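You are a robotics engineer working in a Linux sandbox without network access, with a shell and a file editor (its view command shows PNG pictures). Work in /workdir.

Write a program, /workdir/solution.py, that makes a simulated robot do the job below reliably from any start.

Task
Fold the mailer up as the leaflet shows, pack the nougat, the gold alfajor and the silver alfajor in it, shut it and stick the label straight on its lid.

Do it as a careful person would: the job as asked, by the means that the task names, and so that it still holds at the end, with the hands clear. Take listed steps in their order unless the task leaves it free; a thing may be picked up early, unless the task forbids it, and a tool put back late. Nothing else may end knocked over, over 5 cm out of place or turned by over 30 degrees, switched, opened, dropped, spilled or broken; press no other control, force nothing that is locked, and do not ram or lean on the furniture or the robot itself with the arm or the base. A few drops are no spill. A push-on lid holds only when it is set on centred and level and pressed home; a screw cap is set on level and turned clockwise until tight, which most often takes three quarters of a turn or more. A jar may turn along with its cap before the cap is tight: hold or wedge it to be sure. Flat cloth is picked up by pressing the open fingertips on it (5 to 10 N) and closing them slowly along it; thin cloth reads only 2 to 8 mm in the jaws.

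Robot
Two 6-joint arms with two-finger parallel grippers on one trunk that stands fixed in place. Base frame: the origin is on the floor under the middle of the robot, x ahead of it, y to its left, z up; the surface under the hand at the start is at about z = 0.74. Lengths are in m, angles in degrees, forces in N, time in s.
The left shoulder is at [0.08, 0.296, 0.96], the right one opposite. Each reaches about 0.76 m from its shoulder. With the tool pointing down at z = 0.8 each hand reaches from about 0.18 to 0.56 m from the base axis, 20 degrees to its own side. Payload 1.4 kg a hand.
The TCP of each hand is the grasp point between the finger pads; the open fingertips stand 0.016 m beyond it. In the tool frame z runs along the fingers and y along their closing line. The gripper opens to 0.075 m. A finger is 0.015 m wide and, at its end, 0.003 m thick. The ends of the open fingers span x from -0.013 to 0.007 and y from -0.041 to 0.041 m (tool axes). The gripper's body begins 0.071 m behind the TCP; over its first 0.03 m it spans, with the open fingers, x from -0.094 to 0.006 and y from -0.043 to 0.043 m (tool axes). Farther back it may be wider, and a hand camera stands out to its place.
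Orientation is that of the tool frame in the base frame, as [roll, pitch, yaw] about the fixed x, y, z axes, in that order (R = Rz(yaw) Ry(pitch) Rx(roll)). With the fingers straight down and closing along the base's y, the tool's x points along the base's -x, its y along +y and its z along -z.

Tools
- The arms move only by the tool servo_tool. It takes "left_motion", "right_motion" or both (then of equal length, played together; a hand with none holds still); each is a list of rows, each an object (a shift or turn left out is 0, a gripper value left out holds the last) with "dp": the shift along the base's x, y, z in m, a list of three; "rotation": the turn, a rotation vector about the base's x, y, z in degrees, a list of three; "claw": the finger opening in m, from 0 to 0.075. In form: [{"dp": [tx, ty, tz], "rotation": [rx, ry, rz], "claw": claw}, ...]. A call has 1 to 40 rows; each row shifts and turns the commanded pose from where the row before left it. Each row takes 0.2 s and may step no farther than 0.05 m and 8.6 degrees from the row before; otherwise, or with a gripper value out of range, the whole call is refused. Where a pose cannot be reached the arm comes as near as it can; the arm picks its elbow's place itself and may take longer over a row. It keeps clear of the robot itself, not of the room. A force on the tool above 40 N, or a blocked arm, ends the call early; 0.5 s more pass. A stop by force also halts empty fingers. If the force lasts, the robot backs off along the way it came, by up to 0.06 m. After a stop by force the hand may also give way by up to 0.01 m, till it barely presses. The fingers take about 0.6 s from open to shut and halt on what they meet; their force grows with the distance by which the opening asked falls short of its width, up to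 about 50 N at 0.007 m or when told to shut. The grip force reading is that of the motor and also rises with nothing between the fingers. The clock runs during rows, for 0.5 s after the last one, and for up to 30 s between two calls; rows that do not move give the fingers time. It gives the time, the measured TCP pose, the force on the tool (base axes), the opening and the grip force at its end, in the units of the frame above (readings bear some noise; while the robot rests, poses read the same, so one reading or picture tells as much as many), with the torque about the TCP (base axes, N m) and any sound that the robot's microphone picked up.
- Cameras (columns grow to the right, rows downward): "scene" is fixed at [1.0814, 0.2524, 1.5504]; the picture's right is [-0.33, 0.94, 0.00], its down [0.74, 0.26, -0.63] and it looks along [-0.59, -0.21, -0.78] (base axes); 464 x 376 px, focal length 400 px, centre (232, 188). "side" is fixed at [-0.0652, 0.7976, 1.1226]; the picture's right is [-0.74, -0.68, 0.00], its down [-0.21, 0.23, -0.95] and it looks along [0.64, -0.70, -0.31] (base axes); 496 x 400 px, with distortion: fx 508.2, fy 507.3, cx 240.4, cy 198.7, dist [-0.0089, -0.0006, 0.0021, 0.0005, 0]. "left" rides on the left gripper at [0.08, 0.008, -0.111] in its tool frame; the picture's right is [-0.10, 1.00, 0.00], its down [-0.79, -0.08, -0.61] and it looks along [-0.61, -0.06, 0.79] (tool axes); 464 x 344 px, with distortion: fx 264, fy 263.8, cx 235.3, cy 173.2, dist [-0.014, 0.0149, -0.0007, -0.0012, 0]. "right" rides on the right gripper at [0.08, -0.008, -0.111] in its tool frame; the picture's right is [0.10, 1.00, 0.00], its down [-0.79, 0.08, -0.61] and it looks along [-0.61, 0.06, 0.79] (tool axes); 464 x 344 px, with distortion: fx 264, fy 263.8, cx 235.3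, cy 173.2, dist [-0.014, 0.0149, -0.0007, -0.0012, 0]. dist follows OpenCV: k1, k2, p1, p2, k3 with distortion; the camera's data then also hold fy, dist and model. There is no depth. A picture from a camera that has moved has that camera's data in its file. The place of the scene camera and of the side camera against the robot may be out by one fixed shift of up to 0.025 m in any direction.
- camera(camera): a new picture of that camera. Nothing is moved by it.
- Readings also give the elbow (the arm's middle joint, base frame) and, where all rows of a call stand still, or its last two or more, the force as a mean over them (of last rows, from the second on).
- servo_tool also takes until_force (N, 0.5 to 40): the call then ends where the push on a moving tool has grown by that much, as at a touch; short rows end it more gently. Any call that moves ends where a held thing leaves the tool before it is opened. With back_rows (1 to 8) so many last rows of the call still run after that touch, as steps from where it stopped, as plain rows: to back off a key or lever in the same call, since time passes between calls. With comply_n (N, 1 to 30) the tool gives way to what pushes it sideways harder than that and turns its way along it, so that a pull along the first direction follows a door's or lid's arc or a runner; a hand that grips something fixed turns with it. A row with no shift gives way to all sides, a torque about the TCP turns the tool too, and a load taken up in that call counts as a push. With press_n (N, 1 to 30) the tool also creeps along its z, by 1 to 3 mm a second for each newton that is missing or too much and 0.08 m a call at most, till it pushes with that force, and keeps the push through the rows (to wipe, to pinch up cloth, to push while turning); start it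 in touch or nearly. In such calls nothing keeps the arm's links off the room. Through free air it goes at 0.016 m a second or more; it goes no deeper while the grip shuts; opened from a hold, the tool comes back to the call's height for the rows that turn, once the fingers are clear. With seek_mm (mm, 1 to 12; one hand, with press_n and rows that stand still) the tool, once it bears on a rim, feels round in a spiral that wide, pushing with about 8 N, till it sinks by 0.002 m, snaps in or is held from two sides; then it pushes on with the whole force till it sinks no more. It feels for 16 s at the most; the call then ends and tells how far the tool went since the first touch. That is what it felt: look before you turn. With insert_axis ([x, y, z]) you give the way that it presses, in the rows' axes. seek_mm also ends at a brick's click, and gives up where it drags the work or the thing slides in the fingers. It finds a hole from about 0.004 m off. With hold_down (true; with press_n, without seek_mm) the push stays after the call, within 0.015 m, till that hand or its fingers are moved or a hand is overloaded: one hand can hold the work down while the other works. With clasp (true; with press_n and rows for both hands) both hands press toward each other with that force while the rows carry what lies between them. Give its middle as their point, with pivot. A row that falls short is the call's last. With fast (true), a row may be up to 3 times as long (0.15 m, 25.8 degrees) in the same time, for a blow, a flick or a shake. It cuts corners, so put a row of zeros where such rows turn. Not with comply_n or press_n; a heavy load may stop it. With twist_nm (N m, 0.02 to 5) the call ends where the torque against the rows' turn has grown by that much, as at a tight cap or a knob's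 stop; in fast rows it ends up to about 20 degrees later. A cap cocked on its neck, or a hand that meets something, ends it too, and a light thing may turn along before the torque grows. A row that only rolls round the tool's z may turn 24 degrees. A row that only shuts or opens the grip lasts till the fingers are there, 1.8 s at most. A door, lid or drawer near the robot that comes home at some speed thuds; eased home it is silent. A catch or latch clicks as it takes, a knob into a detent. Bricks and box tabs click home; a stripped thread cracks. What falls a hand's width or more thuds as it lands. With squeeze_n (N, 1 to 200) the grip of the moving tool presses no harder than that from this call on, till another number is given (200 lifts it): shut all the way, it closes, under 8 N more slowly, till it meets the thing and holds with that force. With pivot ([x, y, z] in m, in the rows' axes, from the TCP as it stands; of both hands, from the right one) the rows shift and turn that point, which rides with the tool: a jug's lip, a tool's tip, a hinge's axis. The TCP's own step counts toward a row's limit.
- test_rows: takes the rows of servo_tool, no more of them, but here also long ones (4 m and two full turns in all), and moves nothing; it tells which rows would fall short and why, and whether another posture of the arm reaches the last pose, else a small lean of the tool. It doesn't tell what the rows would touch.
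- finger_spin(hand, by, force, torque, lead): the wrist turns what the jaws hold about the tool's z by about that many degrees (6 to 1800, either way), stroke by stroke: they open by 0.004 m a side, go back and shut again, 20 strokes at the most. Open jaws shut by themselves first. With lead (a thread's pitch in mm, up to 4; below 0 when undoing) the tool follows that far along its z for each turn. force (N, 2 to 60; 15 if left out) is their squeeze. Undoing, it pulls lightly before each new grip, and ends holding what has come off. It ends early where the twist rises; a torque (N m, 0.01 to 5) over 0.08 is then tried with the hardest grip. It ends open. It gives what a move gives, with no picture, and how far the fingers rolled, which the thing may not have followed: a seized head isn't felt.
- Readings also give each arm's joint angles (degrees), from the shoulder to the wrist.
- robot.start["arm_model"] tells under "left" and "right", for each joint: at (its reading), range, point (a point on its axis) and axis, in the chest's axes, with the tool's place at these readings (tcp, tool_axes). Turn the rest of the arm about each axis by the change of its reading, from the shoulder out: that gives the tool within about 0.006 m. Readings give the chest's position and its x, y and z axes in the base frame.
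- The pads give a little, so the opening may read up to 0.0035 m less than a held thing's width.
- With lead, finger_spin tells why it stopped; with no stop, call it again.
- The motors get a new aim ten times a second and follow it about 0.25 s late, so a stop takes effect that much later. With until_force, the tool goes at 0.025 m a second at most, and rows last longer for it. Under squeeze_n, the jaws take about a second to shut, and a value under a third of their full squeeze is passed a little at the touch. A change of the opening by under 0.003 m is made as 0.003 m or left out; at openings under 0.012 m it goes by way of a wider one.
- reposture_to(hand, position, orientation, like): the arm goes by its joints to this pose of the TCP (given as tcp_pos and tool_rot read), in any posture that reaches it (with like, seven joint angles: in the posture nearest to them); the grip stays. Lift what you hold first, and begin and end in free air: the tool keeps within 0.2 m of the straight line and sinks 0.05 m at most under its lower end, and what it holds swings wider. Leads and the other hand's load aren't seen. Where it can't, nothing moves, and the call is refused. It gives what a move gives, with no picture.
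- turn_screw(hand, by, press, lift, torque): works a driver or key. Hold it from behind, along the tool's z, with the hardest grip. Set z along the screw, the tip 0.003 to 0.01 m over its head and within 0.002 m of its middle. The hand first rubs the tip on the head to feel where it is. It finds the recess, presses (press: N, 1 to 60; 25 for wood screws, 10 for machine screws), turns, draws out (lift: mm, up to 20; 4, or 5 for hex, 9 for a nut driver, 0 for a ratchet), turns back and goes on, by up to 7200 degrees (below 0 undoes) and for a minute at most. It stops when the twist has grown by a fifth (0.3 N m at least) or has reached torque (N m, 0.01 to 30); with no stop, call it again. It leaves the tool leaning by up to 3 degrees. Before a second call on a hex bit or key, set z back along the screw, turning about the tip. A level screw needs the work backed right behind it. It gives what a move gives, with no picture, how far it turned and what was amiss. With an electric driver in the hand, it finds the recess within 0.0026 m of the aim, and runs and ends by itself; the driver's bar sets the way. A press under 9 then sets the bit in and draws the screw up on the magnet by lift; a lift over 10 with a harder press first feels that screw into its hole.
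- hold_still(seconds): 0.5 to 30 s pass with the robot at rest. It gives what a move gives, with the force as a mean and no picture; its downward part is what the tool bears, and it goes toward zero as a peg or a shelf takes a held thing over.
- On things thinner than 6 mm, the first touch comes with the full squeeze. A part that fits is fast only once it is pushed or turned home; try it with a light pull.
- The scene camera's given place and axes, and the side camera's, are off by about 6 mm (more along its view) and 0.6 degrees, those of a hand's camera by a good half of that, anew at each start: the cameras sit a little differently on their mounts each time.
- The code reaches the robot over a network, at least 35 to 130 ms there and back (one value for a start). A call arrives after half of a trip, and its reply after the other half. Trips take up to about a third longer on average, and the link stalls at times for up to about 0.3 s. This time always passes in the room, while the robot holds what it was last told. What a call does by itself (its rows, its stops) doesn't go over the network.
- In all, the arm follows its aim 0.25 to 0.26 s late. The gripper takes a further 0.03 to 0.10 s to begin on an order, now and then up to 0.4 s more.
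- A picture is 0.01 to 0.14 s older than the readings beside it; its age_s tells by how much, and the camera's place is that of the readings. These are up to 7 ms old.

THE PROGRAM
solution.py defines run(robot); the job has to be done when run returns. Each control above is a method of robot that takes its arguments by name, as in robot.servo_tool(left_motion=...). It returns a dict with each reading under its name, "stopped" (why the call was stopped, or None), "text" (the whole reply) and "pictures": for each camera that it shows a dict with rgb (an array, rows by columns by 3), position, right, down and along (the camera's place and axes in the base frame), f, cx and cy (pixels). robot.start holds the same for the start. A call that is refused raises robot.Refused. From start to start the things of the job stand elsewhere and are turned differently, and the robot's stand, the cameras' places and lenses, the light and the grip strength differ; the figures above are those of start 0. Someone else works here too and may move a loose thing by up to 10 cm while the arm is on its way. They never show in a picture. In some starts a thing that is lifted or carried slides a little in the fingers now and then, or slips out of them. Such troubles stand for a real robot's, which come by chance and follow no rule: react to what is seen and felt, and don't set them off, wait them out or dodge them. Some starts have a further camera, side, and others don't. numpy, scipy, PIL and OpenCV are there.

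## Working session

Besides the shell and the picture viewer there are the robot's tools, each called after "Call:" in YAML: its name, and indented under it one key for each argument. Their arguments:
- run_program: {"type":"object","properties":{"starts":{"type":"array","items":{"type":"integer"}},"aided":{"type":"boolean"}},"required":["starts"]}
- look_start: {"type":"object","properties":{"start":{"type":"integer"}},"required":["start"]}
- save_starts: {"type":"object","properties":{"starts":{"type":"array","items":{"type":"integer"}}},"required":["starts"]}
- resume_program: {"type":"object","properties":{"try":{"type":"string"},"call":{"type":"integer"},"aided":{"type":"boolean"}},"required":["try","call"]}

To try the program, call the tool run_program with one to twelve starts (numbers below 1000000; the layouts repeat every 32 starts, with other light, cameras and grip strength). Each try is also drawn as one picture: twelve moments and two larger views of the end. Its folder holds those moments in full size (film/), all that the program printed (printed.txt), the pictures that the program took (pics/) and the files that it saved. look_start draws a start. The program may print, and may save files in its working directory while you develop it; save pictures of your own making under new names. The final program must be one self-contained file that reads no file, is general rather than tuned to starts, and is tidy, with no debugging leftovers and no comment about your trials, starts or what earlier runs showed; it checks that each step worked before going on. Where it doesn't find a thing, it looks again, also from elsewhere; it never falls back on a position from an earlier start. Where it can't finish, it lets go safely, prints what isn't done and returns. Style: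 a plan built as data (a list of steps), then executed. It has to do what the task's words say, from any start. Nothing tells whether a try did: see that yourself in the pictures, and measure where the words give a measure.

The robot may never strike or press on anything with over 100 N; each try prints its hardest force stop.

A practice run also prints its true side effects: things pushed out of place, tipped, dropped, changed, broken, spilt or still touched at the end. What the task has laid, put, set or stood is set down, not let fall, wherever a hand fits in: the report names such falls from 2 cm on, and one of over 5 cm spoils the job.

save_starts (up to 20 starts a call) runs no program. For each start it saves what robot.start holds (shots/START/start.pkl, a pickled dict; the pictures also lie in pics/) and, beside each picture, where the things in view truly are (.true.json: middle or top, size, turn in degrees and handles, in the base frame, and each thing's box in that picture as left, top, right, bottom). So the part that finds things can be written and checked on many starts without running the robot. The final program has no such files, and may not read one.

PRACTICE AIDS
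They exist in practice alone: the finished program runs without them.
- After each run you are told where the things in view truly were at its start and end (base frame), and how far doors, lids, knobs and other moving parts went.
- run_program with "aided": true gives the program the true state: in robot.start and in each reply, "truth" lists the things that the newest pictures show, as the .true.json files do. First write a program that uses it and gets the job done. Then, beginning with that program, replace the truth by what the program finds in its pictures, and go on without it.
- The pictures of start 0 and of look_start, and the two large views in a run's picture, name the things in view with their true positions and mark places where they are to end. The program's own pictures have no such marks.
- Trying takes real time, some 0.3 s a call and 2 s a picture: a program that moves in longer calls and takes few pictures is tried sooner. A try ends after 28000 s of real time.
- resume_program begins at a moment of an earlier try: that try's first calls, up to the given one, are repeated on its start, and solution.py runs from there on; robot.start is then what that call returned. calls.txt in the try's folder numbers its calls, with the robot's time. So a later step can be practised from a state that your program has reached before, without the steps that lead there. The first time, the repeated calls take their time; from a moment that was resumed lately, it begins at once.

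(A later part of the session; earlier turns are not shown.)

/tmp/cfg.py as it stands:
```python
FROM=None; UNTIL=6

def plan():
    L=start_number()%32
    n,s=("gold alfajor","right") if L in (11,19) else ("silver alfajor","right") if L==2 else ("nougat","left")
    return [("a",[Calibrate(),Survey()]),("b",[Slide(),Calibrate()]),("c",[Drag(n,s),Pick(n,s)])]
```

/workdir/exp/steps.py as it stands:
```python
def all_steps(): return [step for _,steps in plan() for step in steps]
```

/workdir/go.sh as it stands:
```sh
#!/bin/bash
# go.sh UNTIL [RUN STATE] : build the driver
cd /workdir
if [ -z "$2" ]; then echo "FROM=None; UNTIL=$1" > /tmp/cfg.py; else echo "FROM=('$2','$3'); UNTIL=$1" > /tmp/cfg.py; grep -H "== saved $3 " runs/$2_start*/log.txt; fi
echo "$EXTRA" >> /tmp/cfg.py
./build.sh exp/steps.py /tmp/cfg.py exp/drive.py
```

```bash
cd /workdir && ./final.sh && wc -l solution.py && ./go.sh 54 && wc -l solution.py src/*.py && ls runs | tail -5
```

```text
undefined set()
unused []
unread attrs []
2907 lines False
2906 solution.py
  3104 solution.py
   191 src/a_geom.py
   143 src/b_model.py
   322 src/c_vision.py
   149 src/c_wares.py
   314 src/d_robot.py
    91 src/e_calib.py
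   188 src/f_plan.py
   275 src/g_job.py
   576 src/h_fold.py
   162 src/i_pack.py
   252 src/j_shut.py
   195 src/k_label.py
   101 src/m_plan.py
  6063 total
077_start194
077_start198
077_start203
077_start222
077_start243
```

Call:
run_program:
  starts: [259,267,275,279,286,264,258,256,262,269,287,277]
  aided: true

```text
start 259: the program ran to its end; ended at 1367 s after 744 calls; force stops 5, the hardest at 40 N; side effects: none; picture: runs/078_start259/film.png
truly, at the start (base frame, m): mailer middle [0.443, 0.083, 0.741], turned -103.0 degrees; nougat middle [0.612, 0.225, 0.748], turned 1.0 degrees; mailer inside top [0.447, 0.083, 0.743], turned -103.0 degrees; gold alfajor middle [0.45, -0.239, 0.749], turned -171.0 degrees; silver alfajor middle [0.558, -0.463, 0.749], turned 23.0 degrees; label middle [0.574, -0.336, 0.815], turned -83.0 degrees; steel spout middle [0.391, -0.725, 0.764], turned -90.0 degrees; soda charger middle [0.5, -0.705, 0.78], turned -90.0 degrees; mailer left inner wall middle [0.489, 0.277, 0.741], turned to 0.0 degrees (shut 90.0, open 0.0); red trigger middle [0.425, -0.795, 0.769], turned -90.0 degrees; mailer left wall top middle [0.48, 0.239, 0.741], turned to 0.0 degrees (shut 90.0, open 0.0); white filler sleeve middle [0.5, -0.76, 0.779], turned -90.0 degrees; mailer left front ear middle [0.38, 0.205, 0.741], turned to -0.0 degrees (shut 90.0, open 0.0); drying block middle [0.455, -0.76, 0.76], turned -90.0 degrees; dip tube middle [0.5, -0.815, 0.839], turned -90.0 degrees; mailer left outer wall middle [0.471, 0.2, 0.741], turned to -0.0 degrees (shut 90.0, open 0.0)
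truly, at the end (base frame, m): mailer middle [0.445, 0.0, 0.741], turned -96.0 degrees; nougat middle [0.444, -0.04, 0.751], turned -11.0 degrees; mailer inside top [0.449, -0.001, 0.743], turned -96.0 degrees; gold alfajor middle [0.458, 0.021, 0.752], turned 176.0 degrees; silver alfajor middle [0.452, 0.021, 0.77], turned -13.0 degrees; label middle [0.449, -0.02, 0.814], turned -96.0 degrees; mailer left wall top middle [0.453, 0.079, 0.815], turned to 90.3 degrees (shut 90.0, open 0.0); mailer left front ear middle [0.423, 0.082, 0.777], turned to 89.5 degrees (shut 90.0, open 0.0); mailer right wall top middle [0.437, -0.08, 0.815], turned to 87.7 degrees (shut 90.0, open 0.0); mailer left outer wall middle [0.453, 0.083, 0.778], turned to 89.6 degrees (shut 90.0, open 0.0); mailer right front ear middle [0.407, -0.077, 0.777], turned to 89.5 degrees (shut 90.0, open 0.0); mailer left inner wall middle [0.453, 0.076, 0.779], turned to 89.1 degrees (shut 90.0, open 0.0); mailer left lid wing middle [0.454, 0.071, 0.785], turned to 89.2 degrees (shut 90.0, open 0.0); mailer right outer wall middle [0.437, -0.084, 0.778], turned to 89.6 degrees (shut 90.0, open 0.0); mailer right inner wall middle [0.438, -0.076, 0.779], turned to 91.8 degrees (shut 90.0, open 0.0); mailer right lid wing middle [0.44, -0.073, 0.785], turned to 89.2 degrees (shut 90.0, open 0.0)
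truly, parts that move: mailer left inner wall turns from 90 (shut) to 0 (open) degrees: 0 at the start, 0 to 110.9 on the way, 89.1 at the end; mailer left wall top turns from 90 (shut) to 0 (open) degrees: 0 at the start, 0 to 98.5 on the way, 90.3 at the end; mailer left front ear turns from 90 (shut) to 0 (open) degrees: -0 at the start, -3.7 to 140.2 on the way, 89.5 at the end; mailer left outer wall turns from 90 (shut) to 0 (open) degrees: -0 at the start, -0 to 90 on the way, 89.6 at the end; mailer right inner wall turns from 90 (shut) to 0 (open) degrees: 0 at the start, -0.1 to 122.3 on the way, 91.8 at the end; mailer right wall top turns from 90 (shut) to 0 (open) degrees: 0 at the start, -0.4 to 90.6 on the way, 87.7 at the end; mailer left back ear turns from 90 (shut) to 0 (open) degrees: 0 at the start, 0 to 141.2 on the way, 89.5 at the end; mailer front wall turns from 90 (shut) to 0 (open) degrees: -0 at the start, -0.1 to 137.6 on the way, 89.3 at the end
UNFINISHED 5 Pry the hands cannot get at it
reached 54 sim 1367 real 2024 cpu 111

start 267: the program ran to its end; ended at 1354 s after 730 calls; force stops 0; side effects: none; picture: runs/078_start267/film.png
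truly, at the start (base frame, m): mailer middle [0.356, -0.028, 0.741], turned -77.0 degrees; nougat middle [0.56, 0.235, 0.748], turned 66.0 degrees; mailer inside top [0.36, -0.027, 0.743], turned -77.0 degrees; gold alfajor middle [0.24, -0.184, 0.749], turned -53.0 degrees; silver alfajor middle [0.288, -0.279, 0.749], turned 40.0 degrees; label middle [0.423, -0.317, 0.815], turned -81.0 degrees; mailer left outer wall middle [0.329, 0.089, 0.741], turned to 0.0 degrees (shut 90.0, open 0.0); mailer left wall top middle [0.319, 0.127, 0.741], turned to 0.0 degrees (shut 90.0, open 0.0); mailer left inner wall middle [0.31, 0.165, 0.741], turned to 0.0 degrees (shut 90.0, open 0.0); mailer right inner wall middle [0.403, -0.222, 0.741], turned to -0.0 degrees (shut 90.0, open 0.0); label feeder middle [0.463, -0.311, 0.777], turned -81.0 degrees; mailer left back ear middle [0.419, 0.094, 0.741], turned to 0.0 degrees (shut 90.0, open 0.0); mailer left front ear middle [0.246, 0.052, 0.741], turned to -0.0 degrees (shut 90.0, open 0.0); mailer right wall top middle [0.394, -0.184, 0.742], turned to -0.0 degrees (shut 90.0, open 0.0); mailer right front ear middle [0.294, -0.15, 0.741], turned to -0.0 degrees (shut 90.0, open 0.0); mailer right outer wall middle [0.384, -0.145, 0.741], turned to 0.0 degrees (shut 90.0, open 0.0)
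truly, at the end (base frame, m): mailer middle [0.436, -0.025, 0.741], turned -99.0 degrees; nougat middle [0.434, -0.063, 0.751], turned 171.0 degrees; mailer inside top [0.44, -0.025, 0.743], turned -99.0 degrees; gold alfajor middle [0.436, -0.004, 0.752], turned -81.0 degrees; silver alfajor middle [0.435, -0.003, 0.77], turned -41.0 degrees; label middle [0.43, -0.044, 0.814], turned -100.0 degrees; label feeder middle [0.463, -0.311, 0.777], turned -81.0 degrees; mailer right wall top middle [0.423, -0.104, 0.815], turned to 88.0 degrees (shut 90.0, open 0.0); mailer right front ear middle [0.393, -0.099, 0.777], turned to 89.5 degrees (shut 90.0, open 0.0); mailer right outer wall middle [0.423, -0.107, 0.778], turned to 89.6 degrees (shut 90.0, open 0.0); mailer left wall top middle [0.449, 0.054, 0.814], turned to 90.6 degrees (shut 90.0, open 0.0); mailer right inner wall middle [0.424, -0.1, 0.779], turned to 91.5 degrees (shut 90.0, open 0.0); mailer left front ear middle [0.419, 0.059, 0.777], turned to 89.5 degrees (shut 90.0, open 0.0); mailer right back ear middle [0.452, -0.108, 0.776], turned to 89.5 degrees (shut 90.0, open 0.0); mailer left outer wall middle [0.449, 0.058, 0.778], turned to 89.6 degrees (shut 90.0, open 0.0); mailer left inner wall middle [0.448, 0.051, 0.779], turned to 88.8 degrees (shut 90.0, open 0.0)
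truly, parts that move: mailer left outer wall turns from 90 (shut) to 0 (open) degrees: 0 at the start, -0.6 to 90.2 on the way, 89.6 at the end; mailer left wall top turns from 90 (shut) to 0 (open) degrees: 0 at the start, -0.1 to 98.4 on the way, 90.6 at the end; mailer left inner wall turns from 90 (shut) to 0 (open) degrees: 0 at the start, -0.2 to 103.1 on the way, 88.8 at the end; mailer right inner wall turns from 90 (shut) to 0 (open) degrees: -0 at the start, -0 to 119.1 on the way, 91.5 at the end; mailer left back ear turns from 90 (shut) to 0 (open) degrees: 0 at the start, 0 to 143.2 on the way, 89.5 at the end; mailer left front ear turns from 90 (shut) to 0 (open) degrees: -0 at the start, -3.1 to 140.2 on the way, 89.5 at the end; mailer right wall top turns from 90 (shut) to 0 (open) degrees: -0 at the start, -0.3 to 90.9 on the way, 88 at the end; mailer right front ear turns from 90 (shut) to 0 (open) degrees: -0 at the start, -3.3 to 141.2 on the way, 89.5 at the end
reached 54 sim 1354 real 1939 cpu 105

start 275: the program ran to its end; ended at 1391 s after 758 calls; force stops 0; side effects: none; picture: runs/078_start275/film.png
truly, at the start (base frame, m): mailer middle [0.289, 0.106, 0.741], turned -79.0 degrees; nougat middle [0.718, 0.239, 0.748], turned 51.0 degrees; mailer inside top [0.293, 0.107, 0.743], turned -79.0 degrees; gold alfajor middle [0.238, -0.167, 0.749], turned 155.0 degrees; silver alfajor middle [0.351, -0.365, 0.749], turned 113.0 degrees; label middle [0.414, -0.235, 0.815], turned -89.0 degrees; label feeder middle [0.455, -0.235, 0.777], turned -89.0 degrees; mailer back wall middle [0.378, 0.124, 0.741], turned to -0.0 degrees (shut 90.0, open 0.0); mailer right inner wall middle [0.328, -0.089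, 0.741], turned to 0.0 degrees (shut 90.0, open 0.0); mailer left outer wall middle [0.266, 0.224, 0.741], turned to -0.0 degrees (shut 90.0, open 0.0); mailer left back ear middle [0.356, 0.225, 0.741], turned to 0.0 degrees (shut 90.0, open 0.0); mailer front wall middle [0.2, 0.088, 0.741], turned to -0.0 degrees (shut 90.0, open 0.0); mailer right wall top middle [0.32, -0.051, 0.741], turned to 0.0 degrees (shut 90.0, open 0.0); mailer right back ear middle [0.396, 0.021, 0.741], turned to 0.0 degrees (shut 90.0, open 0.0); mailer right outer wall middle [0.312, -0.012, 0.741], turned to -0.0 degrees (shut 90.0, open 0.0); mailer left front ear middle [0.181, 0.191, 0.741], turned to -0.0 degrees (shut 90.0, open 0.0)
truly, at the end (base frame, m): mailer middle [0.399, 0.009, 0.741], turned -101.0 degrees; nougat middle [0.392, -0.03, 0.751], turned -14.0 degrees; mailer inside top [0.403, 0.009, 0.743], turned -101.0 degrees; gold alfajor middle [0.406, 0.029, 0.752], turned 59.0 degrees; label middle [0.406, -0.013, 0.815], turned -100.0 degrees; label feeder middle [0.455, -0.235, 0.777], turned -89.0 degrees; mailer left wall top middle [0.414, 0.088, 0.815], turned to 89.7 degrees (shut 90.0, open 0.0); mailer left front ear middle [0.384, 0.094, 0.777], turned to 89.5 degrees (shut 90.0, open 0.0); mailer right wall top middle [0.384, -0.07, 0.815], turned to 89.0 degrees (shut 90.0, open 0.0); mailer left outer wall middle [0.415, 0.091, 0.778], turned to 89.6 degrees (shut 90.0, open 0.0); soda charger middle [0.35, -0.655, 0.78], turned -90.0 degrees; mailer left inner wall middle [0.414, 0.084, 0.779], turned to 89.8 degrees (shut 90.0, open 0.0); mailer left lid wing middle [0.415, 0.08, 0.785], turned to 89.2 degrees (shut 90.0, open 0.0); mailer right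 front ear middle [0.354, -0.064, 0.777], turned to 89.5 degrees (shut 90.0, open 0.0); mailer right outer wall middle [0.384, -0.073, 0.778], turned to 89.6 degrees (shut 90.0, open 0.0); steel spout middle [0.241, -0.675, 0.764], turned -90.0 degrees
truly, parts that move: mailer back wall turns from 90 (shut) to 0 (open) degrees: -0 at the start, -0.4 to 91 on the way, 90.7 at the end; mailer right inner wall turns from 90 (shut) to 0 (open) degrees: 0 at the start, 0 to 120 on the way, 90.4 at the end; mailer left outer wall turns from 90 (shut) to 0 (open) degrees: -0 at the start, -0.7 to 90.3 on the way, 89.6 at the end; mailer left back ear turns from 90 (shut) to 0 (open) degrees: 0 at the start, 0 to 141.5 on the way, 89.5 at the end; mailer front wall turns from 90 (shut) to 0 (open) degrees: -0 at the start, -0 to 137.9 on the way, 89.3 at the end; mailer right wall top turns from 90 (shut) to 0 (open) degrees: 0 at the start, -0.2 to 91.7 on the way, 89 at the end; mailer right back ear turns from 90 (shut) to 0 (open) degrees: 0 at the start, 0 to 141 on the way, 89.5 at the end; mailer right outer wall turns from 90 (shut) to 0 (open) degrees: -0 at the start, -1.8 to 90.3 on the way, 89.6 at the end
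UNFINISHED 48 Enter the step Enter did not work
reached 54 sim 1390 real 1983 cpu 101

start 279: the program ran to its end; ended at 1158 s after 624 calls; force stops 0; side effects: none; picture: runs/078_start279/film.png
truly, at the start (base frame, m): mailer middle [0.327, 0.048, 0.741], turned -93.0 degrees; nougat middle [0.598, 0.192, 0.748], turned 104.0 degrees; mailer inside top [0.331, 0.048, 0.743], turned -93.0 degrees; gold alfajor middle [0.266, -0.229, 0.749], turned -15.0 degrees; silver alfajor middle [0.409, -0.44, 0.749], turned -127.0 degrees; label middle [0.36, -0.267, 0.815], turned -71.0 degrees; label feeder middle [0.398, -0.254, 0.777], turned -71.0 degrees; mailer front wall middle [0.237, 0.052, 0.741], turned to -0.0 degrees (shut 90.0, open 0.0); mailer right inner wall middle [0.318, -0.151, 0.741], turned to 0.0 degrees (shut 90.0, open 0.0); mailer right front ear middle [0.234, -0.052, 0.741], turned to -0.0 degrees (shut 90.0, open 0.0); mailer left front ear middle [0.243, 0.156, 0.741], turned to -0.0 degrees (shut 90.0, open 0.0); mailer right wall top middle [0.32, -0.112, 0.741], turned to 0.0 degrees (shut 90.0, open 0.0); mailer right outer wall middle [0.322, -0.072, 0.741], turned to -0.0 degrees (shut 90.0, open 0.0); mailer left outer wall middle [0.333, 0.168, 0.741], turned to -0.0 degrees (shut 90.0, open 0.0); mailer back wall middle [0.418, 0.044, 0.741], turned to -0.0 degrees (shut 90.0, open 0.0); mailer right back ear middle [0.412, -0.06, 0.741], turned to 0.0 degrees (shut 90.0, open 0.0)
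truly, at the end (base frame, m): mailer middle [0.473, -0.002, 0.741], turned -95.0 degrees; nougat middle [0.473, -0.041, 0.751], turned 170.0 degrees; mailer inside top [0.477, -0.002, 0.743], turned -95.0 degrees; gold alfajor middle [0.478, 0.019, 0.752], turned 55.0 degrees; silver alfajor middle [0.476, 0.016, 0.77], turned -148.0 degrees; label middle [0.36, -0.267, 0.815], turned -71.0 degrees; label feeder middle [0.398, -0.254, 0.777], turned -71.0 degrees; mailer right wall top middle [0.466, -0.082, 0.815], turned to 89.6 degrees (shut 90.0, open 0.0); mailer right front ear middle [0.435, -0.079, 0.777], turned to 89.5 degrees (shut 90.0, open 0.0); mailer left wall top middle [0.48, 0.078, 0.815], turned to 89.4 degrees (shut 90.0, open 0.0); mailer right outer wall middle [0.465, -0.085, 0.778], turned to 89.6 degrees (shut 90.0, open 0.0); mailer left front ear middle [0.45, 0.08, 0.777], turned to 89.5 degrees (shut 90.0, open 0.0); mailer right inner wall middle [0.466, -0.078, 0.779], turned to 89.9 degrees (shut 90.0, open 0.0); mailer right lid wing middle [0.468, -0.074, 0.785], turned to 89.2 degrees (shut 90.0, open 0.0); mailer left outer wall middle [0.48, 0.081, 0.778], turned to 89.6 degrees (shut 90.0, open 0.0); soda charger middle [0.35, -0.705, 0.78], turned -90.0 degrees
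truly, parts that move: mailer front wall turns from 90 (shut) to 0 (open) degrees: -0 at the start, -0 to 138.9 on the way, 89.3 at the end; mailer right inner wall turns from 90 (shut) to 0 (open) degrees: 0 at the start, 0 to 112.5 on the way, 89.9 at the end; mailer right front ear turns from 90 (shut) to 0 (open) degrees: -0 at the start, -5.7 to 140.8 on the way, 89.5 at the end; mailer left front ear turns from 90 (shut) to 0 (open) degrees: -0 at the start, -5.7 to 139.7 on the way, 89.5 at the end; mailer right wall top turns from 90 (shut) to 0 (open) degrees: 0 at the start, -0.3 to 92.5 on the way, 89.6 at the end; mailer right outer wall turns from 90 (shut) to 0 (open) degrees: -0 at the start, -2.3 to 90.3 on the way, 89.6 at the end; mailer left outer wall turns from 90 (shut) to 0 (open) degrees: -0 at the start, -0 to 90.3 on the way, 89.6 at the end; mailer back wall turns from 90 (shut) to 0 (open) degrees: -0 at the start, -1 to 91 on the way, 91 at the end
UNFINISHED 51 Peel the hands cannot get at it
UNFINISHED 51 Peel the hands cannot get at it
UNFINISHED 51 Peel the hands cannot get at it
UNFINISHED 51 Peel the hands cannot get at it
reached 51 sim 1126 real 1633 cpu 123

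start 286: the program ran to its end; ended at 1328 s after 710 calls; force stops 0; side effects: none; picture: runs/078_start286/film.png
truly, at the start (base frame, m): mailer middle [0.463, -0.04, 0.741], turned -62.0 degrees; nougat middle [0.772, 0.15, 0.748], turned 73.0 degrees; mailer inside top [0.467, -0.038, 0.743], turned -62.0 degrees; gold alfajor middle [0.402, -0.321, 0.749], turned -95.0 degrees; silver alfajor middle [0.513, -0.478, 0.749], turned 34.0 degrees; label middle [0.563, -0.32, 0.815], turned -107.0 degrees; mailer left front ear middle [0.336, 0.01, 0.741], turned to -0.0 degrees (shut 90.0, open 0.0); mailer right front ear middle [0.434, -0.174, 0.741], turned to -0.0 degrees (shut 90.0, open 0.0); mailer left wall top middle [0.388, 0.101, 0.741], turned to 0.0 degrees (shut 90.0, open 0.0); mailer left outer wall middle [0.407, 0.066, 0.741], turned to -0.0 degrees (shut 90.0, open 0.0); mailer left inner wall middle [0.37, 0.136, 0.741], turned to 0.0 degrees (shut 90.0, open 0.0); mailer front wall middle [0.384, -0.082, 0.741], turned to -0.0 degrees (shut 90.0, open 0.0); mailer right outer wall middle [0.52, -0.146, 0.741], turned to -0.0 degrees (shut 90.0, open 0.0); mailer right wall top middle [0.539, -0.181, 0.741], turned to 0.0 degrees (shut 90.0, open 0.0); mailer right inner wall middle [0.557, -0.216, 0.741], turned to 0.0 degrees (shut 90.0, open 0.0); mailer left back ear middle [0.493, 0.094, 0.741], turned to 0.0 degrees (shut 90.0, open 0.0)
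truly, at the end (base frame, m): mailer middle [0.424, -0.001, 0.741], turned -96.0 degrees; nougat middle [0.426, -0.039, 0.751], turned 168.0 degrees; mailer inside top [0.428, -0.001, 0.743], turned -96.0 degrees; gold alfajor middle [0.431, 0.019, 0.752], turned -74.0 degrees; silver alfajor middle [0.429, 0.019, 0.77], turned 35.0 degrees; label middle [0.43, -0.019, 0.814], turned -96.0 degrees; mailer left wall top middle [0.432, 0.079, 0.815], turned to 89.1 degrees (shut 90.0, open 0.0); mailer right wall top middle [0.416, -0.081, 0.814], turned to 90.9 degrees (shut 90.0, open 0.0); mailer left front ear middle [0.401, 0.082, 0.777], turned to 89.5 degrees (shut 90.0, open 0.0); mailer right front ear middle [0.386, -0.078, 0.777], turned to 89.5 degrees (shut 90.0, open 0.0); mailer left outer wall middle [0.432, 0.082, 0.778], turned to 89.6 degrees (shut 90.0, open 0.0); mailer right outer wall middle [0.415, -0.084, 0.778], turned to 89.6 degrees (shut 90.0, open 0.0); mailer left inner wall middle [0.431, 0.075, 0.779], turned to 90.3 degrees (shut 90.0, open 0.0); mailer left lid wing middle [0.433, 0.071, 0.785], turned to 89.2 degrees (shut 90.0, open 0.0); mailer right inner wall middle [0.416, -0.077, 0.778], turned to 88.6 degrees (shut 90.0, open 0.0); mailer right lid wing middle [0.419, -0.073, 0.785], turned to 89.2 degrees (shut 90.0, open 0.0)
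truly, parts that move: mailer left front ear turns from 90 (shut) to 0 (open) degrees: -0 at the start, -3 to 140.1 on the way, 89.5 at the end; mailer right front ear turns from 90 (shut) to 0 (open) degrees: -0 at the start, -3 to 140.9 on the way, 89.5 at the end; mailer left wall top turns from 90 (shut) to 0 (open) degrees: 0 at the start, -0.1 to 98.6 on the way, 89.1 at the end; mailer left outer wall turns from 90 (shut) to 0 (open) degrees: -0 at the start, -0.1 to 90.2 on the way, 89.6 at the end; mailer left inner wall turns from 90 (shut) to 0 (open) degrees: 0 at the start, -0.1 to 111 on the way, 90.3 at the end; mailer front wall turns from 90 (shut) to 0 (open) degrees: -0 at the start, -0 to 137 on the way, 89.3 at the end; mailer right outer wall turns from 90 (shut) to 0 (open) degrees: -0 at the start, -0.3 to 90.4 on the way, 89.6 at the end; mailer right wall top turns from 90 (shut) to 0 (open) degrees: 0 at the start, -0.4 to 93.9 on the way, 90.9 at the end
reached 54 sim 1328 real 1927 cpu 91

start 264: the program ran to its end; ended at 1422 s after 793 calls; force stops 0; side effects: none; picture: runs/078_start264/film.png
truly, at the start (base frame, m): mailer middle [0.458, 0.077, 0.741], turned -70.0 degrees; nougat middle [0.787, 0.314, 0.748], turned -1.0 degrees; mailer inside top [0.462, 0.079, 0.743], turned -70.0 degrees; gold alfajor middle [0.354, -0.145, 0.749], turned -60.0 degrees; silver alfajor middle [0.351, -0.232, 0.749], turned 104.0 degrees; label middle [0.519, -0.279, 0.815], turned -121.0 degrees; mailer right front ear middle [0.41, -0.051, 0.741], turned to -0.0 degrees (shut 90.0, open 0.0); mailer front wall middle [0.373, 0.046, 0.741], turned to -0.0 degrees (shut 90.0, open 0.0); mailer left inner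 wall middle [0.389, 0.264, 0.741], turned to 0.0 degrees (shut 90.0, open 0.0); mailer right wall top middle [0.513, -0.073, 0.741], turned to 0.0 degrees (shut 90.0, open 0.0); mailer right outer wall middle [0.499, -0.035, 0.741], turned to -0.0 degrees (shut 90.0, open 0.0); mailer right inner wall middle [0.527, -0.109, 0.741], turned to 0.0 degrees (shut 90.0, open 0.0); mailer left wall top middle [0.403, 0.227, 0.741], turned to 0.0 degrees (shut 90.0, open 0.0); label feeder middle [0.553, -0.3, 0.777], turned -121.0 degrees; mailer left front ear middle [0.338, 0.144, 0.741], turned to -0.0 degrees (shut 90.0, open 0.0); mailer left outer wall middle [0.417, 0.19, 0.741], turned to -0.0 degrees (shut 90.0, open 0.0)
truly, at the end (base frame, m): mailer middle [0.42, 0.011, 0.741], turned -94.0 degrees; nougat middle [0.779, 0.314, 0.748], turned -1.0 degrees; mailer inside top [0.424, 0.01, 0.743], turned -94.0 degrees; gold alfajor middle [0.354, -0.145, 0.749], turned -60.0 degrees; silver alfajor middle [0.351, -0.232, 0.749], turned 104.0 degrees; label middle [0.519, -0.279, 0.815], turned -121.0 degrees; mailer right lid wing middle [0.468, -0.092, 0.866], turned to 0.1 degrees (shut 90.0, open 0.0); mailer left lid wing middle [0.482, 0.106, 0.866], turned to 0.3 degrees (shut 90.0, open 0.0); label feeder middle [0.553, -0.3, 0.777], turned -121.0 degrees; mailer left wall top middle [0.425, 0.091, 0.815], turned to 80.9 degrees (shut 90.0, open 0.0); mailer right wall top middle [0.414, -0.069, 0.815], turned to 87.9 degrees (shut 90.0, open 0.0); mailer left front ear middle [0.395, 0.093, 0.777], turned to 89.5 degrees (shut 90.0, open 0.0); mailer right front ear middle [0.384, -0.067, 0.777], turned to 89.5 degrees (shut 90.0, open 0.0); mailer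 left outer wall middle [0.426, 0.094, 0.778], turned to 89.7 degrees (shut 90.0, open 0.0); mailer left inner wall middle [0.425, 0.087, 0.78], turned to 98.5 degrees (shut 90.0, open 0.0); mailer right outer wall middle [0.414, -0.073, 0.778], turned to 89.6 degrees (shut 90.0, open 0.0)
truly, parts that move: mailer right front ear turns from 90 (shut) to 0 (open) degrees: -0 at the start, -2.8 to 141.4 on the way, 89.5 at the end; mailer front wall turns from 90 (shut) to 0 (open) degrees: -0 at the start, -0 to 136.9 on the way, 89.1 at the end; mailer left inner wall turns from 90 (shut) to 0 (open) degrees: 0 at the start, 0 to 109.5 on the way, 98.5 at the end; mailer right wall top turns from 90 (shut) to 0 (open) degrees: 0 at the start, -0.3 to 91 on the way, 87.9 at the end; mailer right outer wall turns from 90 (shut) to 0 (open) degrees: -0 at the start, -1.2 to 90.4 on the way, 89.6 at the end; mailer right inner wall turns from 90 (shut) to 0 (open) degrees: 0 at the start, 0 to 121.9 on the way, 91.5 at the end; mailer left wall top turns from 90 (shut) to 0 (open) degrees: 0 at the start, 0 to 97.9 on the way, 80.9 at the end; mailer left front ear turns from 90 (shut) to 0 (open) degrees: -0 at the start, -2.8 to 140.4 on the way, 89.5 at the end
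UNFINISHED 29 Drag the step Drag did not work
UNFINISHED 29 Drag the step Drag did not work
UNFINISHED 29 Drag the step Drag did not work
UNFINISHED 29 Drag the step Drag did not work
reached 29 sim 1422 real 1804 cpu 131

start 258: the program ran to its end; ended at 1400 s after 760 calls; force stops 0; side effects: none; picture: runs/078_start258/film.png
truly, at the start (base frame, m): mailer middle [0.444, 0.123, 0.741], turned -97.0 degrees; nougat middle [0.713, 0.381, 0.748], turned 111.0 degrees; mailer inside top [0.448, 0.123, 0.743], turned -97.0 degrees; gold alfajor middle [0.454, -0.314, 0.749], turned -180.0 degrees; silver alfajor middle [0.643, -0.093, 0.749], turned -123.0 degrees; label middle [0.478, -0.16, 0.815], turned -104.0 degrees; mailer front wall middle [0.355, 0.134, 0.741], turned to -0.0 degrees (shut 90.0, open 0.0); mailer left front ear middle [0.368, 0.237, 0.741], turned to -0.0 degrees (shut 90.0, open 0.0); mailer right front ear middle [0.343, 0.031, 0.741], turned to -0.0 degrees (shut 90.0, open 0.0); mailer left outer wall middle [0.459, 0.242, 0.741], turned to -0.0 degrees (shut 90.0, open 0.0); mailer right outer wall middle [0.429, 0.004, 0.741], turned to -0.0 degrees (shut 90.0, open 0.0); mailer left wall top middle [0.464, 0.282, 0.741], turned to 0.0 degrees (shut 90.0, open 0.0); steel spout middle [0.391, -0.625, 0.764], turned -90.0 degrees; mailer right wall top middle [0.425, -0.035, 0.741], turned to 0.0 degrees (shut 90.0, open 0.0); mailer left inner wall middle [0.469, 0.321, 0.741], turned to 0.0 degrees (shut 90.0, open 0.0); mailer back wall middle [0.534, 0.112, 0.741], turned to -0.0 degrees (shut 90.0, open 0.0)
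truly, at the end (base frame, m): mailer middle [0.413, 0.026, 0.741], turned -95.0 degrees; nougat middle [0.414, -0.01, 0.751], turned 169.0 degrees; mailer inside top [0.417, 0.025, 0.743], turned -95.0 degrees; gold alfajor middle [0.42, 0.047, 0.752], turned 135.0 degrees; silver alfajor middle [0.416, 0.046, 0.77], turned -133.0 degrees; label middle [0.413, 0.005, 0.814], turned -92.0 degrees; mailer left wall top middle [0.42, 0.106, 0.815], turned to 89.3 degrees (shut 90.0, open 0.0); mailer left front ear middle [0.39, 0.108, 0.777], turned to 89.5 degrees (shut 90.0, open 0.0); mailer left outer wall middle [0.42, 0.109, 0.778], turned to 89.6 degrees (shut 90.0, open 0.0); mailer left inner wall middle [0.42, 0.102, 0.779], turned to 90.1 degrees (shut 90.0, open 0.0); mailer left lid wing middle [0.422, 0.098, 0.785], turned to 89.2 degrees (shut 90.0, open 0.0); steel spout middle [0.391, -0.625, 0.764], turned -90.0 degrees; mailer right wall top middle [0.407, -0.054, 0.815], turned to 82.0 degrees (shut 90.0, open 0.0); label feeder middle [0.518, -0.171, 0.777], turned -104.0 degrees; mailer left back ear middle [0.449, 0.103, 0.776], turned to 89.5 degrees (shut 90.0, open 0.0); mailer right front ear middle [0.376, -0.052, 0.777], turned to 89.5 degrees (shut 90.0, open 0.0)
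truly, parts that move: mailer front wall turns from 90 (shut) to 0 (open) degrees: -0 at the start, -0 to 136.4 on the way, 89.3 at the end; mailer left front ear turns from 90 (shut) to 0 (open) degrees: -0 at the start, -2.2 to 140.3 on the way, 89.5 at the end; mailer right front ear turns from 90 (shut) to 0 (open) degrees: -0 at the start, -2.6 to 141.7 on the way, 89.5 at the end; mailer left outer wall turns from 90 (shut) to 0 (open) degrees: -0 at the start, -0.6 to 90.1 on the way, 89.6 at the end; mailer right outer wall turns from 90 (shut) to 0 (open) degrees: -0 at the start, -0.3 to 90.4 on the way, 89.7 at the end; mailer left wall top turns from 90 (shut) to 0 (open) degrees: 0 at the start, 0 to 99.3 on the way, 89.3 at the end; mailer right wall top turns from 90 (shut) to 0 (open) degrees: 0 at the start, -0.5 to 87.6 on the way, 82 at the end; mailer left inner wall turns from 90 (shut) to 0 (open) degrees: 0 at the start, 0 to 110.9 on the way, 90.1 at the end
reached 54 sim 1400 real 2008 cpu 94

start 256: the program ran to its end; ended at 1395 s after 766 calls; force stops 1, the hardest at 40 N; side effects: none; picture: runs/078_start256/film.png
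truly, at the start (base frame, m): mailer middle [0.406, 0.216, 0.741], turned -84.0 degrees; nougat middle [0.714, 0.411, 0.748], turned 0.0 degrees; mailer inside top [0.41, 0.217, 0.743], turned -84.0 degrees; gold alfajor middle [0.444, -0.077, 0.749], turned -172.0 degrees; silver alfajor middle [0.501, -0.228, 0.749], turned -175.0 degrees; label middle [0.529, -0.093, 0.815], turned -94.0 degrees; steel spout middle [0.341, -0.575, 0.764], turned -90.0 degrees; soda charger middle [0.45, -0.555, 0.78], turned -90.0 degrees; red trigger middle [0.375, -0.645, 0.769], turned -90.0 degrees; white filler sleeve middle [0.45, -0.61, 0.779], turned -90.0 degrees; drying block middle [0.405, -0.61, 0.76], turned -90.0 degrees; dip tube middle [0.45, -0.665, 0.839], turned -90.0 degrees; mailer left inner wall middle [0.386, 0.414, 0.741], turned to 0.0 degrees (shut 90.0, open 0.0); mailer left wall top middle [0.39, 0.375, 0.741], turned to 0.0 degrees (shut 90.0, open 0.0); mailer left front ear middle [0.307, 0.311, 0.741], turned to -0.0 degrees (shut 90.0, open 0.0); mailer left outer wall middle [0.394, 0.336, 0.741], turned to -0.0 degrees (shut 90.0, open 0.0)
truly, at the end (base frame, m): mailer middle [0.401, 0.017, 0.741], turned -91.0 degrees; nougat middle [0.398, -0.022, 0.751], turned -7.0 degrees; mailer inside top [0.405, 0.017, 0.743], turned -91.0 degrees; gold alfajor middle [0.406, 0.038, 0.752], turned 170.0 degrees; silver alfajor middle [0.406, 0.038, 0.77], turned 132.0 degrees; label middle [0.403, -0.001, 0.814], turned -92.0 degrees; steel spout middle [0.341, -0.575, 0.764], turned -90.0 degrees; soda charger middle [0.45, -0.555, 0.78], turned -90.0 degrees; mailer left wall top middle [0.403, 0.097, 0.815], turned to 90.1 degrees (shut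 90.0, open 0.0); mailer left front ear middle [0.373, 0.098, 0.777], turned to 89.5 degrees (shut 90.0, open 0.0); mailer right wall top middle [0.4, -0.063, 0.815], turned to 86.7 degrees (shut 90.0, open 0.0); mailer left outer wall middle [0.403, 0.101, 0.778], turned to 89.6 degrees (shut 90.0, open 0.0); mailer left inner wall middle [0.403, 0.093, 0.779], turned to 89.4 degrees (shut 90.0, open 0.0); mailer left lid wing middle [0.405, 0.089, 0.785], turned to 89.2 degrees (shut 90.0, open 0.0); red trigger middle [0.375, -0.645, 0.769], turned -90.0 degrees; white filler sleeve middle [0.45, -0.61, 0.779], turned -90.0 degrees
truly, parts that move: mailer left inner wall turns from 90 (shut) to 0 (open) degrees: 0 at the start, 0 to 111 on the way, 89.4 at the end; mailer left wall top turns from 90 (shut) to 0 (open) degrees: 0 at the start, 0 to 98.4 on the way, 90.1 at the end; mailer left front ear turns from 90 (shut) to 0 (open) degrees: -0 at the start, -3.2 to 140.8 on the way, 89.5 at the end; mailer left outer wall turns from 90 (shut) to 0 (open) degrees: -0 at the start, -0.4 to 90.3 on the way, 89.6 at the end; mailer front wall turns from 90 (shut) to 0 (open) degrees: -0 at the start, -0 to 137.2 on the way, 89.3 at the end; mailer back wall turns from 90 (shut) to 0 (open) degrees: -0 at the start, -1.2 to 91 on the way, 91 at the end; mailer right outer wall turns from 90 (shut) to 0 (open) degrees: -0 at the start, -1.5 to 90.4 on the way, 89.7 at the end; mailer left back ear turns from 90 (shut) to 0 (open) degrees: 0 at the start, 0 to 141.8 on the way, 89.5 at the end
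reached 54 sim 1394 real 2017 cpu 92

start 262: the program ran to its end; ended at 1211 s after 670 calls; force stops 2, the hardest at 44 N; side effects: none; picture: runs/078_start262/film.png
truly, at the start (base frame, m): mailer middle [0.369, 0.189, 0.741], turned -77.0 degrees; nougat middle [0.741, 0.278, 0.748], turned 73.0 degrees; mailer inside top [0.373, 0.19, 0.743], turned -77.0 degrees; gold alfajor middle [0.33, -0.078, 0.749], turned 54.0 degrees; silver alfajor middle [0.432, -0.351, 0.749], turned -15.0 degrees; label middle [0.428, -0.19, 0.815], turned -73.0 degrees; label feeder middle [0.467, -0.178, 0.777], turned -73.0 degrees; mailer front wall middle [0.281, 0.169, 0.741], turned to -0.0 degrees (shut 90.0, open 0.0); mailer left outer wall middle [0.342, 0.306, 0.741], turned to -0.0 degrees (shut 90.0, open 0.0); mailer left front ear middle [0.259, 0.271, 0.741], turned to -0.0 degrees (shut 90.0, open 0.0); mailer back wall middle [0.457, 0.21, 0.741], turned to -0.0 degrees (shut 90.0, open 0.0); mailer left wall top middle [0.333, 0.345, 0.741], turned to 0.0 degrees (shut 90.0, open 0.0); mailer left back ear middle [0.432, 0.311, 0.741], turned to 0.0 degrees (shut 90.0, open 0.0); mailer right inner wall middle [0.414, -0.005, 0.741], turned to 0.0 degrees (shut 90.0, open 0.0); mailer right front ear middle [0.306, 0.068, 0.741], turned to -0.0 degrees (shut 90.0, open 0.0); mailer right outer wall middle [0.396, 0.072, 0.741], turned to -0.0 degrees (shut 90.0, open 0.0)
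truly, at the end (base frame, m): mailer middle [0.426, 0.015, 0.741], turned -91.0 degrees; nougat middle [0.426, -0.024, 0.751], turned -6.0 degrees; mailer inside top [0.43, 0.015, 0.743], turned -91.0 degrees; gold alfajor middle [0.429, 0.035, 0.752], turned -12.0 degrees; silver alfajor middle [0.427, 0.036, 0.77], turned -4.0 degrees; label middle [0.423, -0.003, 0.814], turned -91.0 degrees; label feeder middle [0.467, -0.178, 0.777], turned -73.0 degrees; soda charger middle [0.4, -0.605, 0.78], turned -90.0 degrees; steel spout middle [0.291, -0.625, 0.764], turned -90.0 degrees; mailer left wall top middle [0.428, 0.095, 0.814], turned to 90.8 degrees (shut 90.0, open 0.0); mailer right wall top middle [0.424, -0.065, 0.815], turned to 90.2 degrees (shut 90.0, open 0.0); mailer left front ear middle [0.397, 0.096, 0.777], turned to 89.5 degrees (shut 90.0, open 0.0); mailer right front ear middle [0.394, -0.065, 0.777], turned to 89.5 degrees (shut 90.0, open 0.0); mailer left outer wall middle [0.428, 0.098, 0.778], turned to 89.6 degrees (shut 90.0, open 0.0); mailer left inner wall middle [0.428, 0.091, 0.778], turned to 88.6 degrees (shut 90.0, open 0.0); mailer left lid wing middle [0.43, 0.087, 0.785], turned to 89.2 degrees (shut 90.0, open 0.0)
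truly, parts that move: mailer front wall turns from 90 (shut) to 0 (open) degrees: -0 at the start, -0 to 136.9 on the way, 89.3 at the end; mailer left outer wall turns from 90 (shut) to 0 (open) degrees: -0 at the start, -0 to 90.3 on the way, 89.6 at the end; mailer left front ear turns from 90 (shut) to 0 (open) degrees: -0 at the start, -2.8 to 140.3 on the way, 89.5 at the end; mailer back wall turns from 90 (shut) to 0 (open) degrees: -0 at the start, -0.6 to 91 on the way, 91 at the end; mailer left wall top turns from 90 (shut) to 0 (open) degrees: 0 at the start, 0 to 98.6 on the way, 90.8 at the end; mailer left back ear turns from 90 (shut) to 0 (open) degrees: 0 at the start, 0 to 141.9 on the way, 89.5 at the end; mailer right inner wall turns from 90 (shut) to 0 (open) degrees: 0 at the start, 0 to 120.8 on the way, 89.2 at the end; mailer right front ear turns from 90 (shut) to 0 (open) degrees: -0 at the start, -2.8 to 141.5 on the way, 89.5 at the end
reached 54 sim 1211 real 1753 cpu 85

start 269: the program ran to its end; ended at 1350 s after 746 calls; force stops 1, the hardest at 40 N; side effects: none; picture: runs/078_start269/film.png
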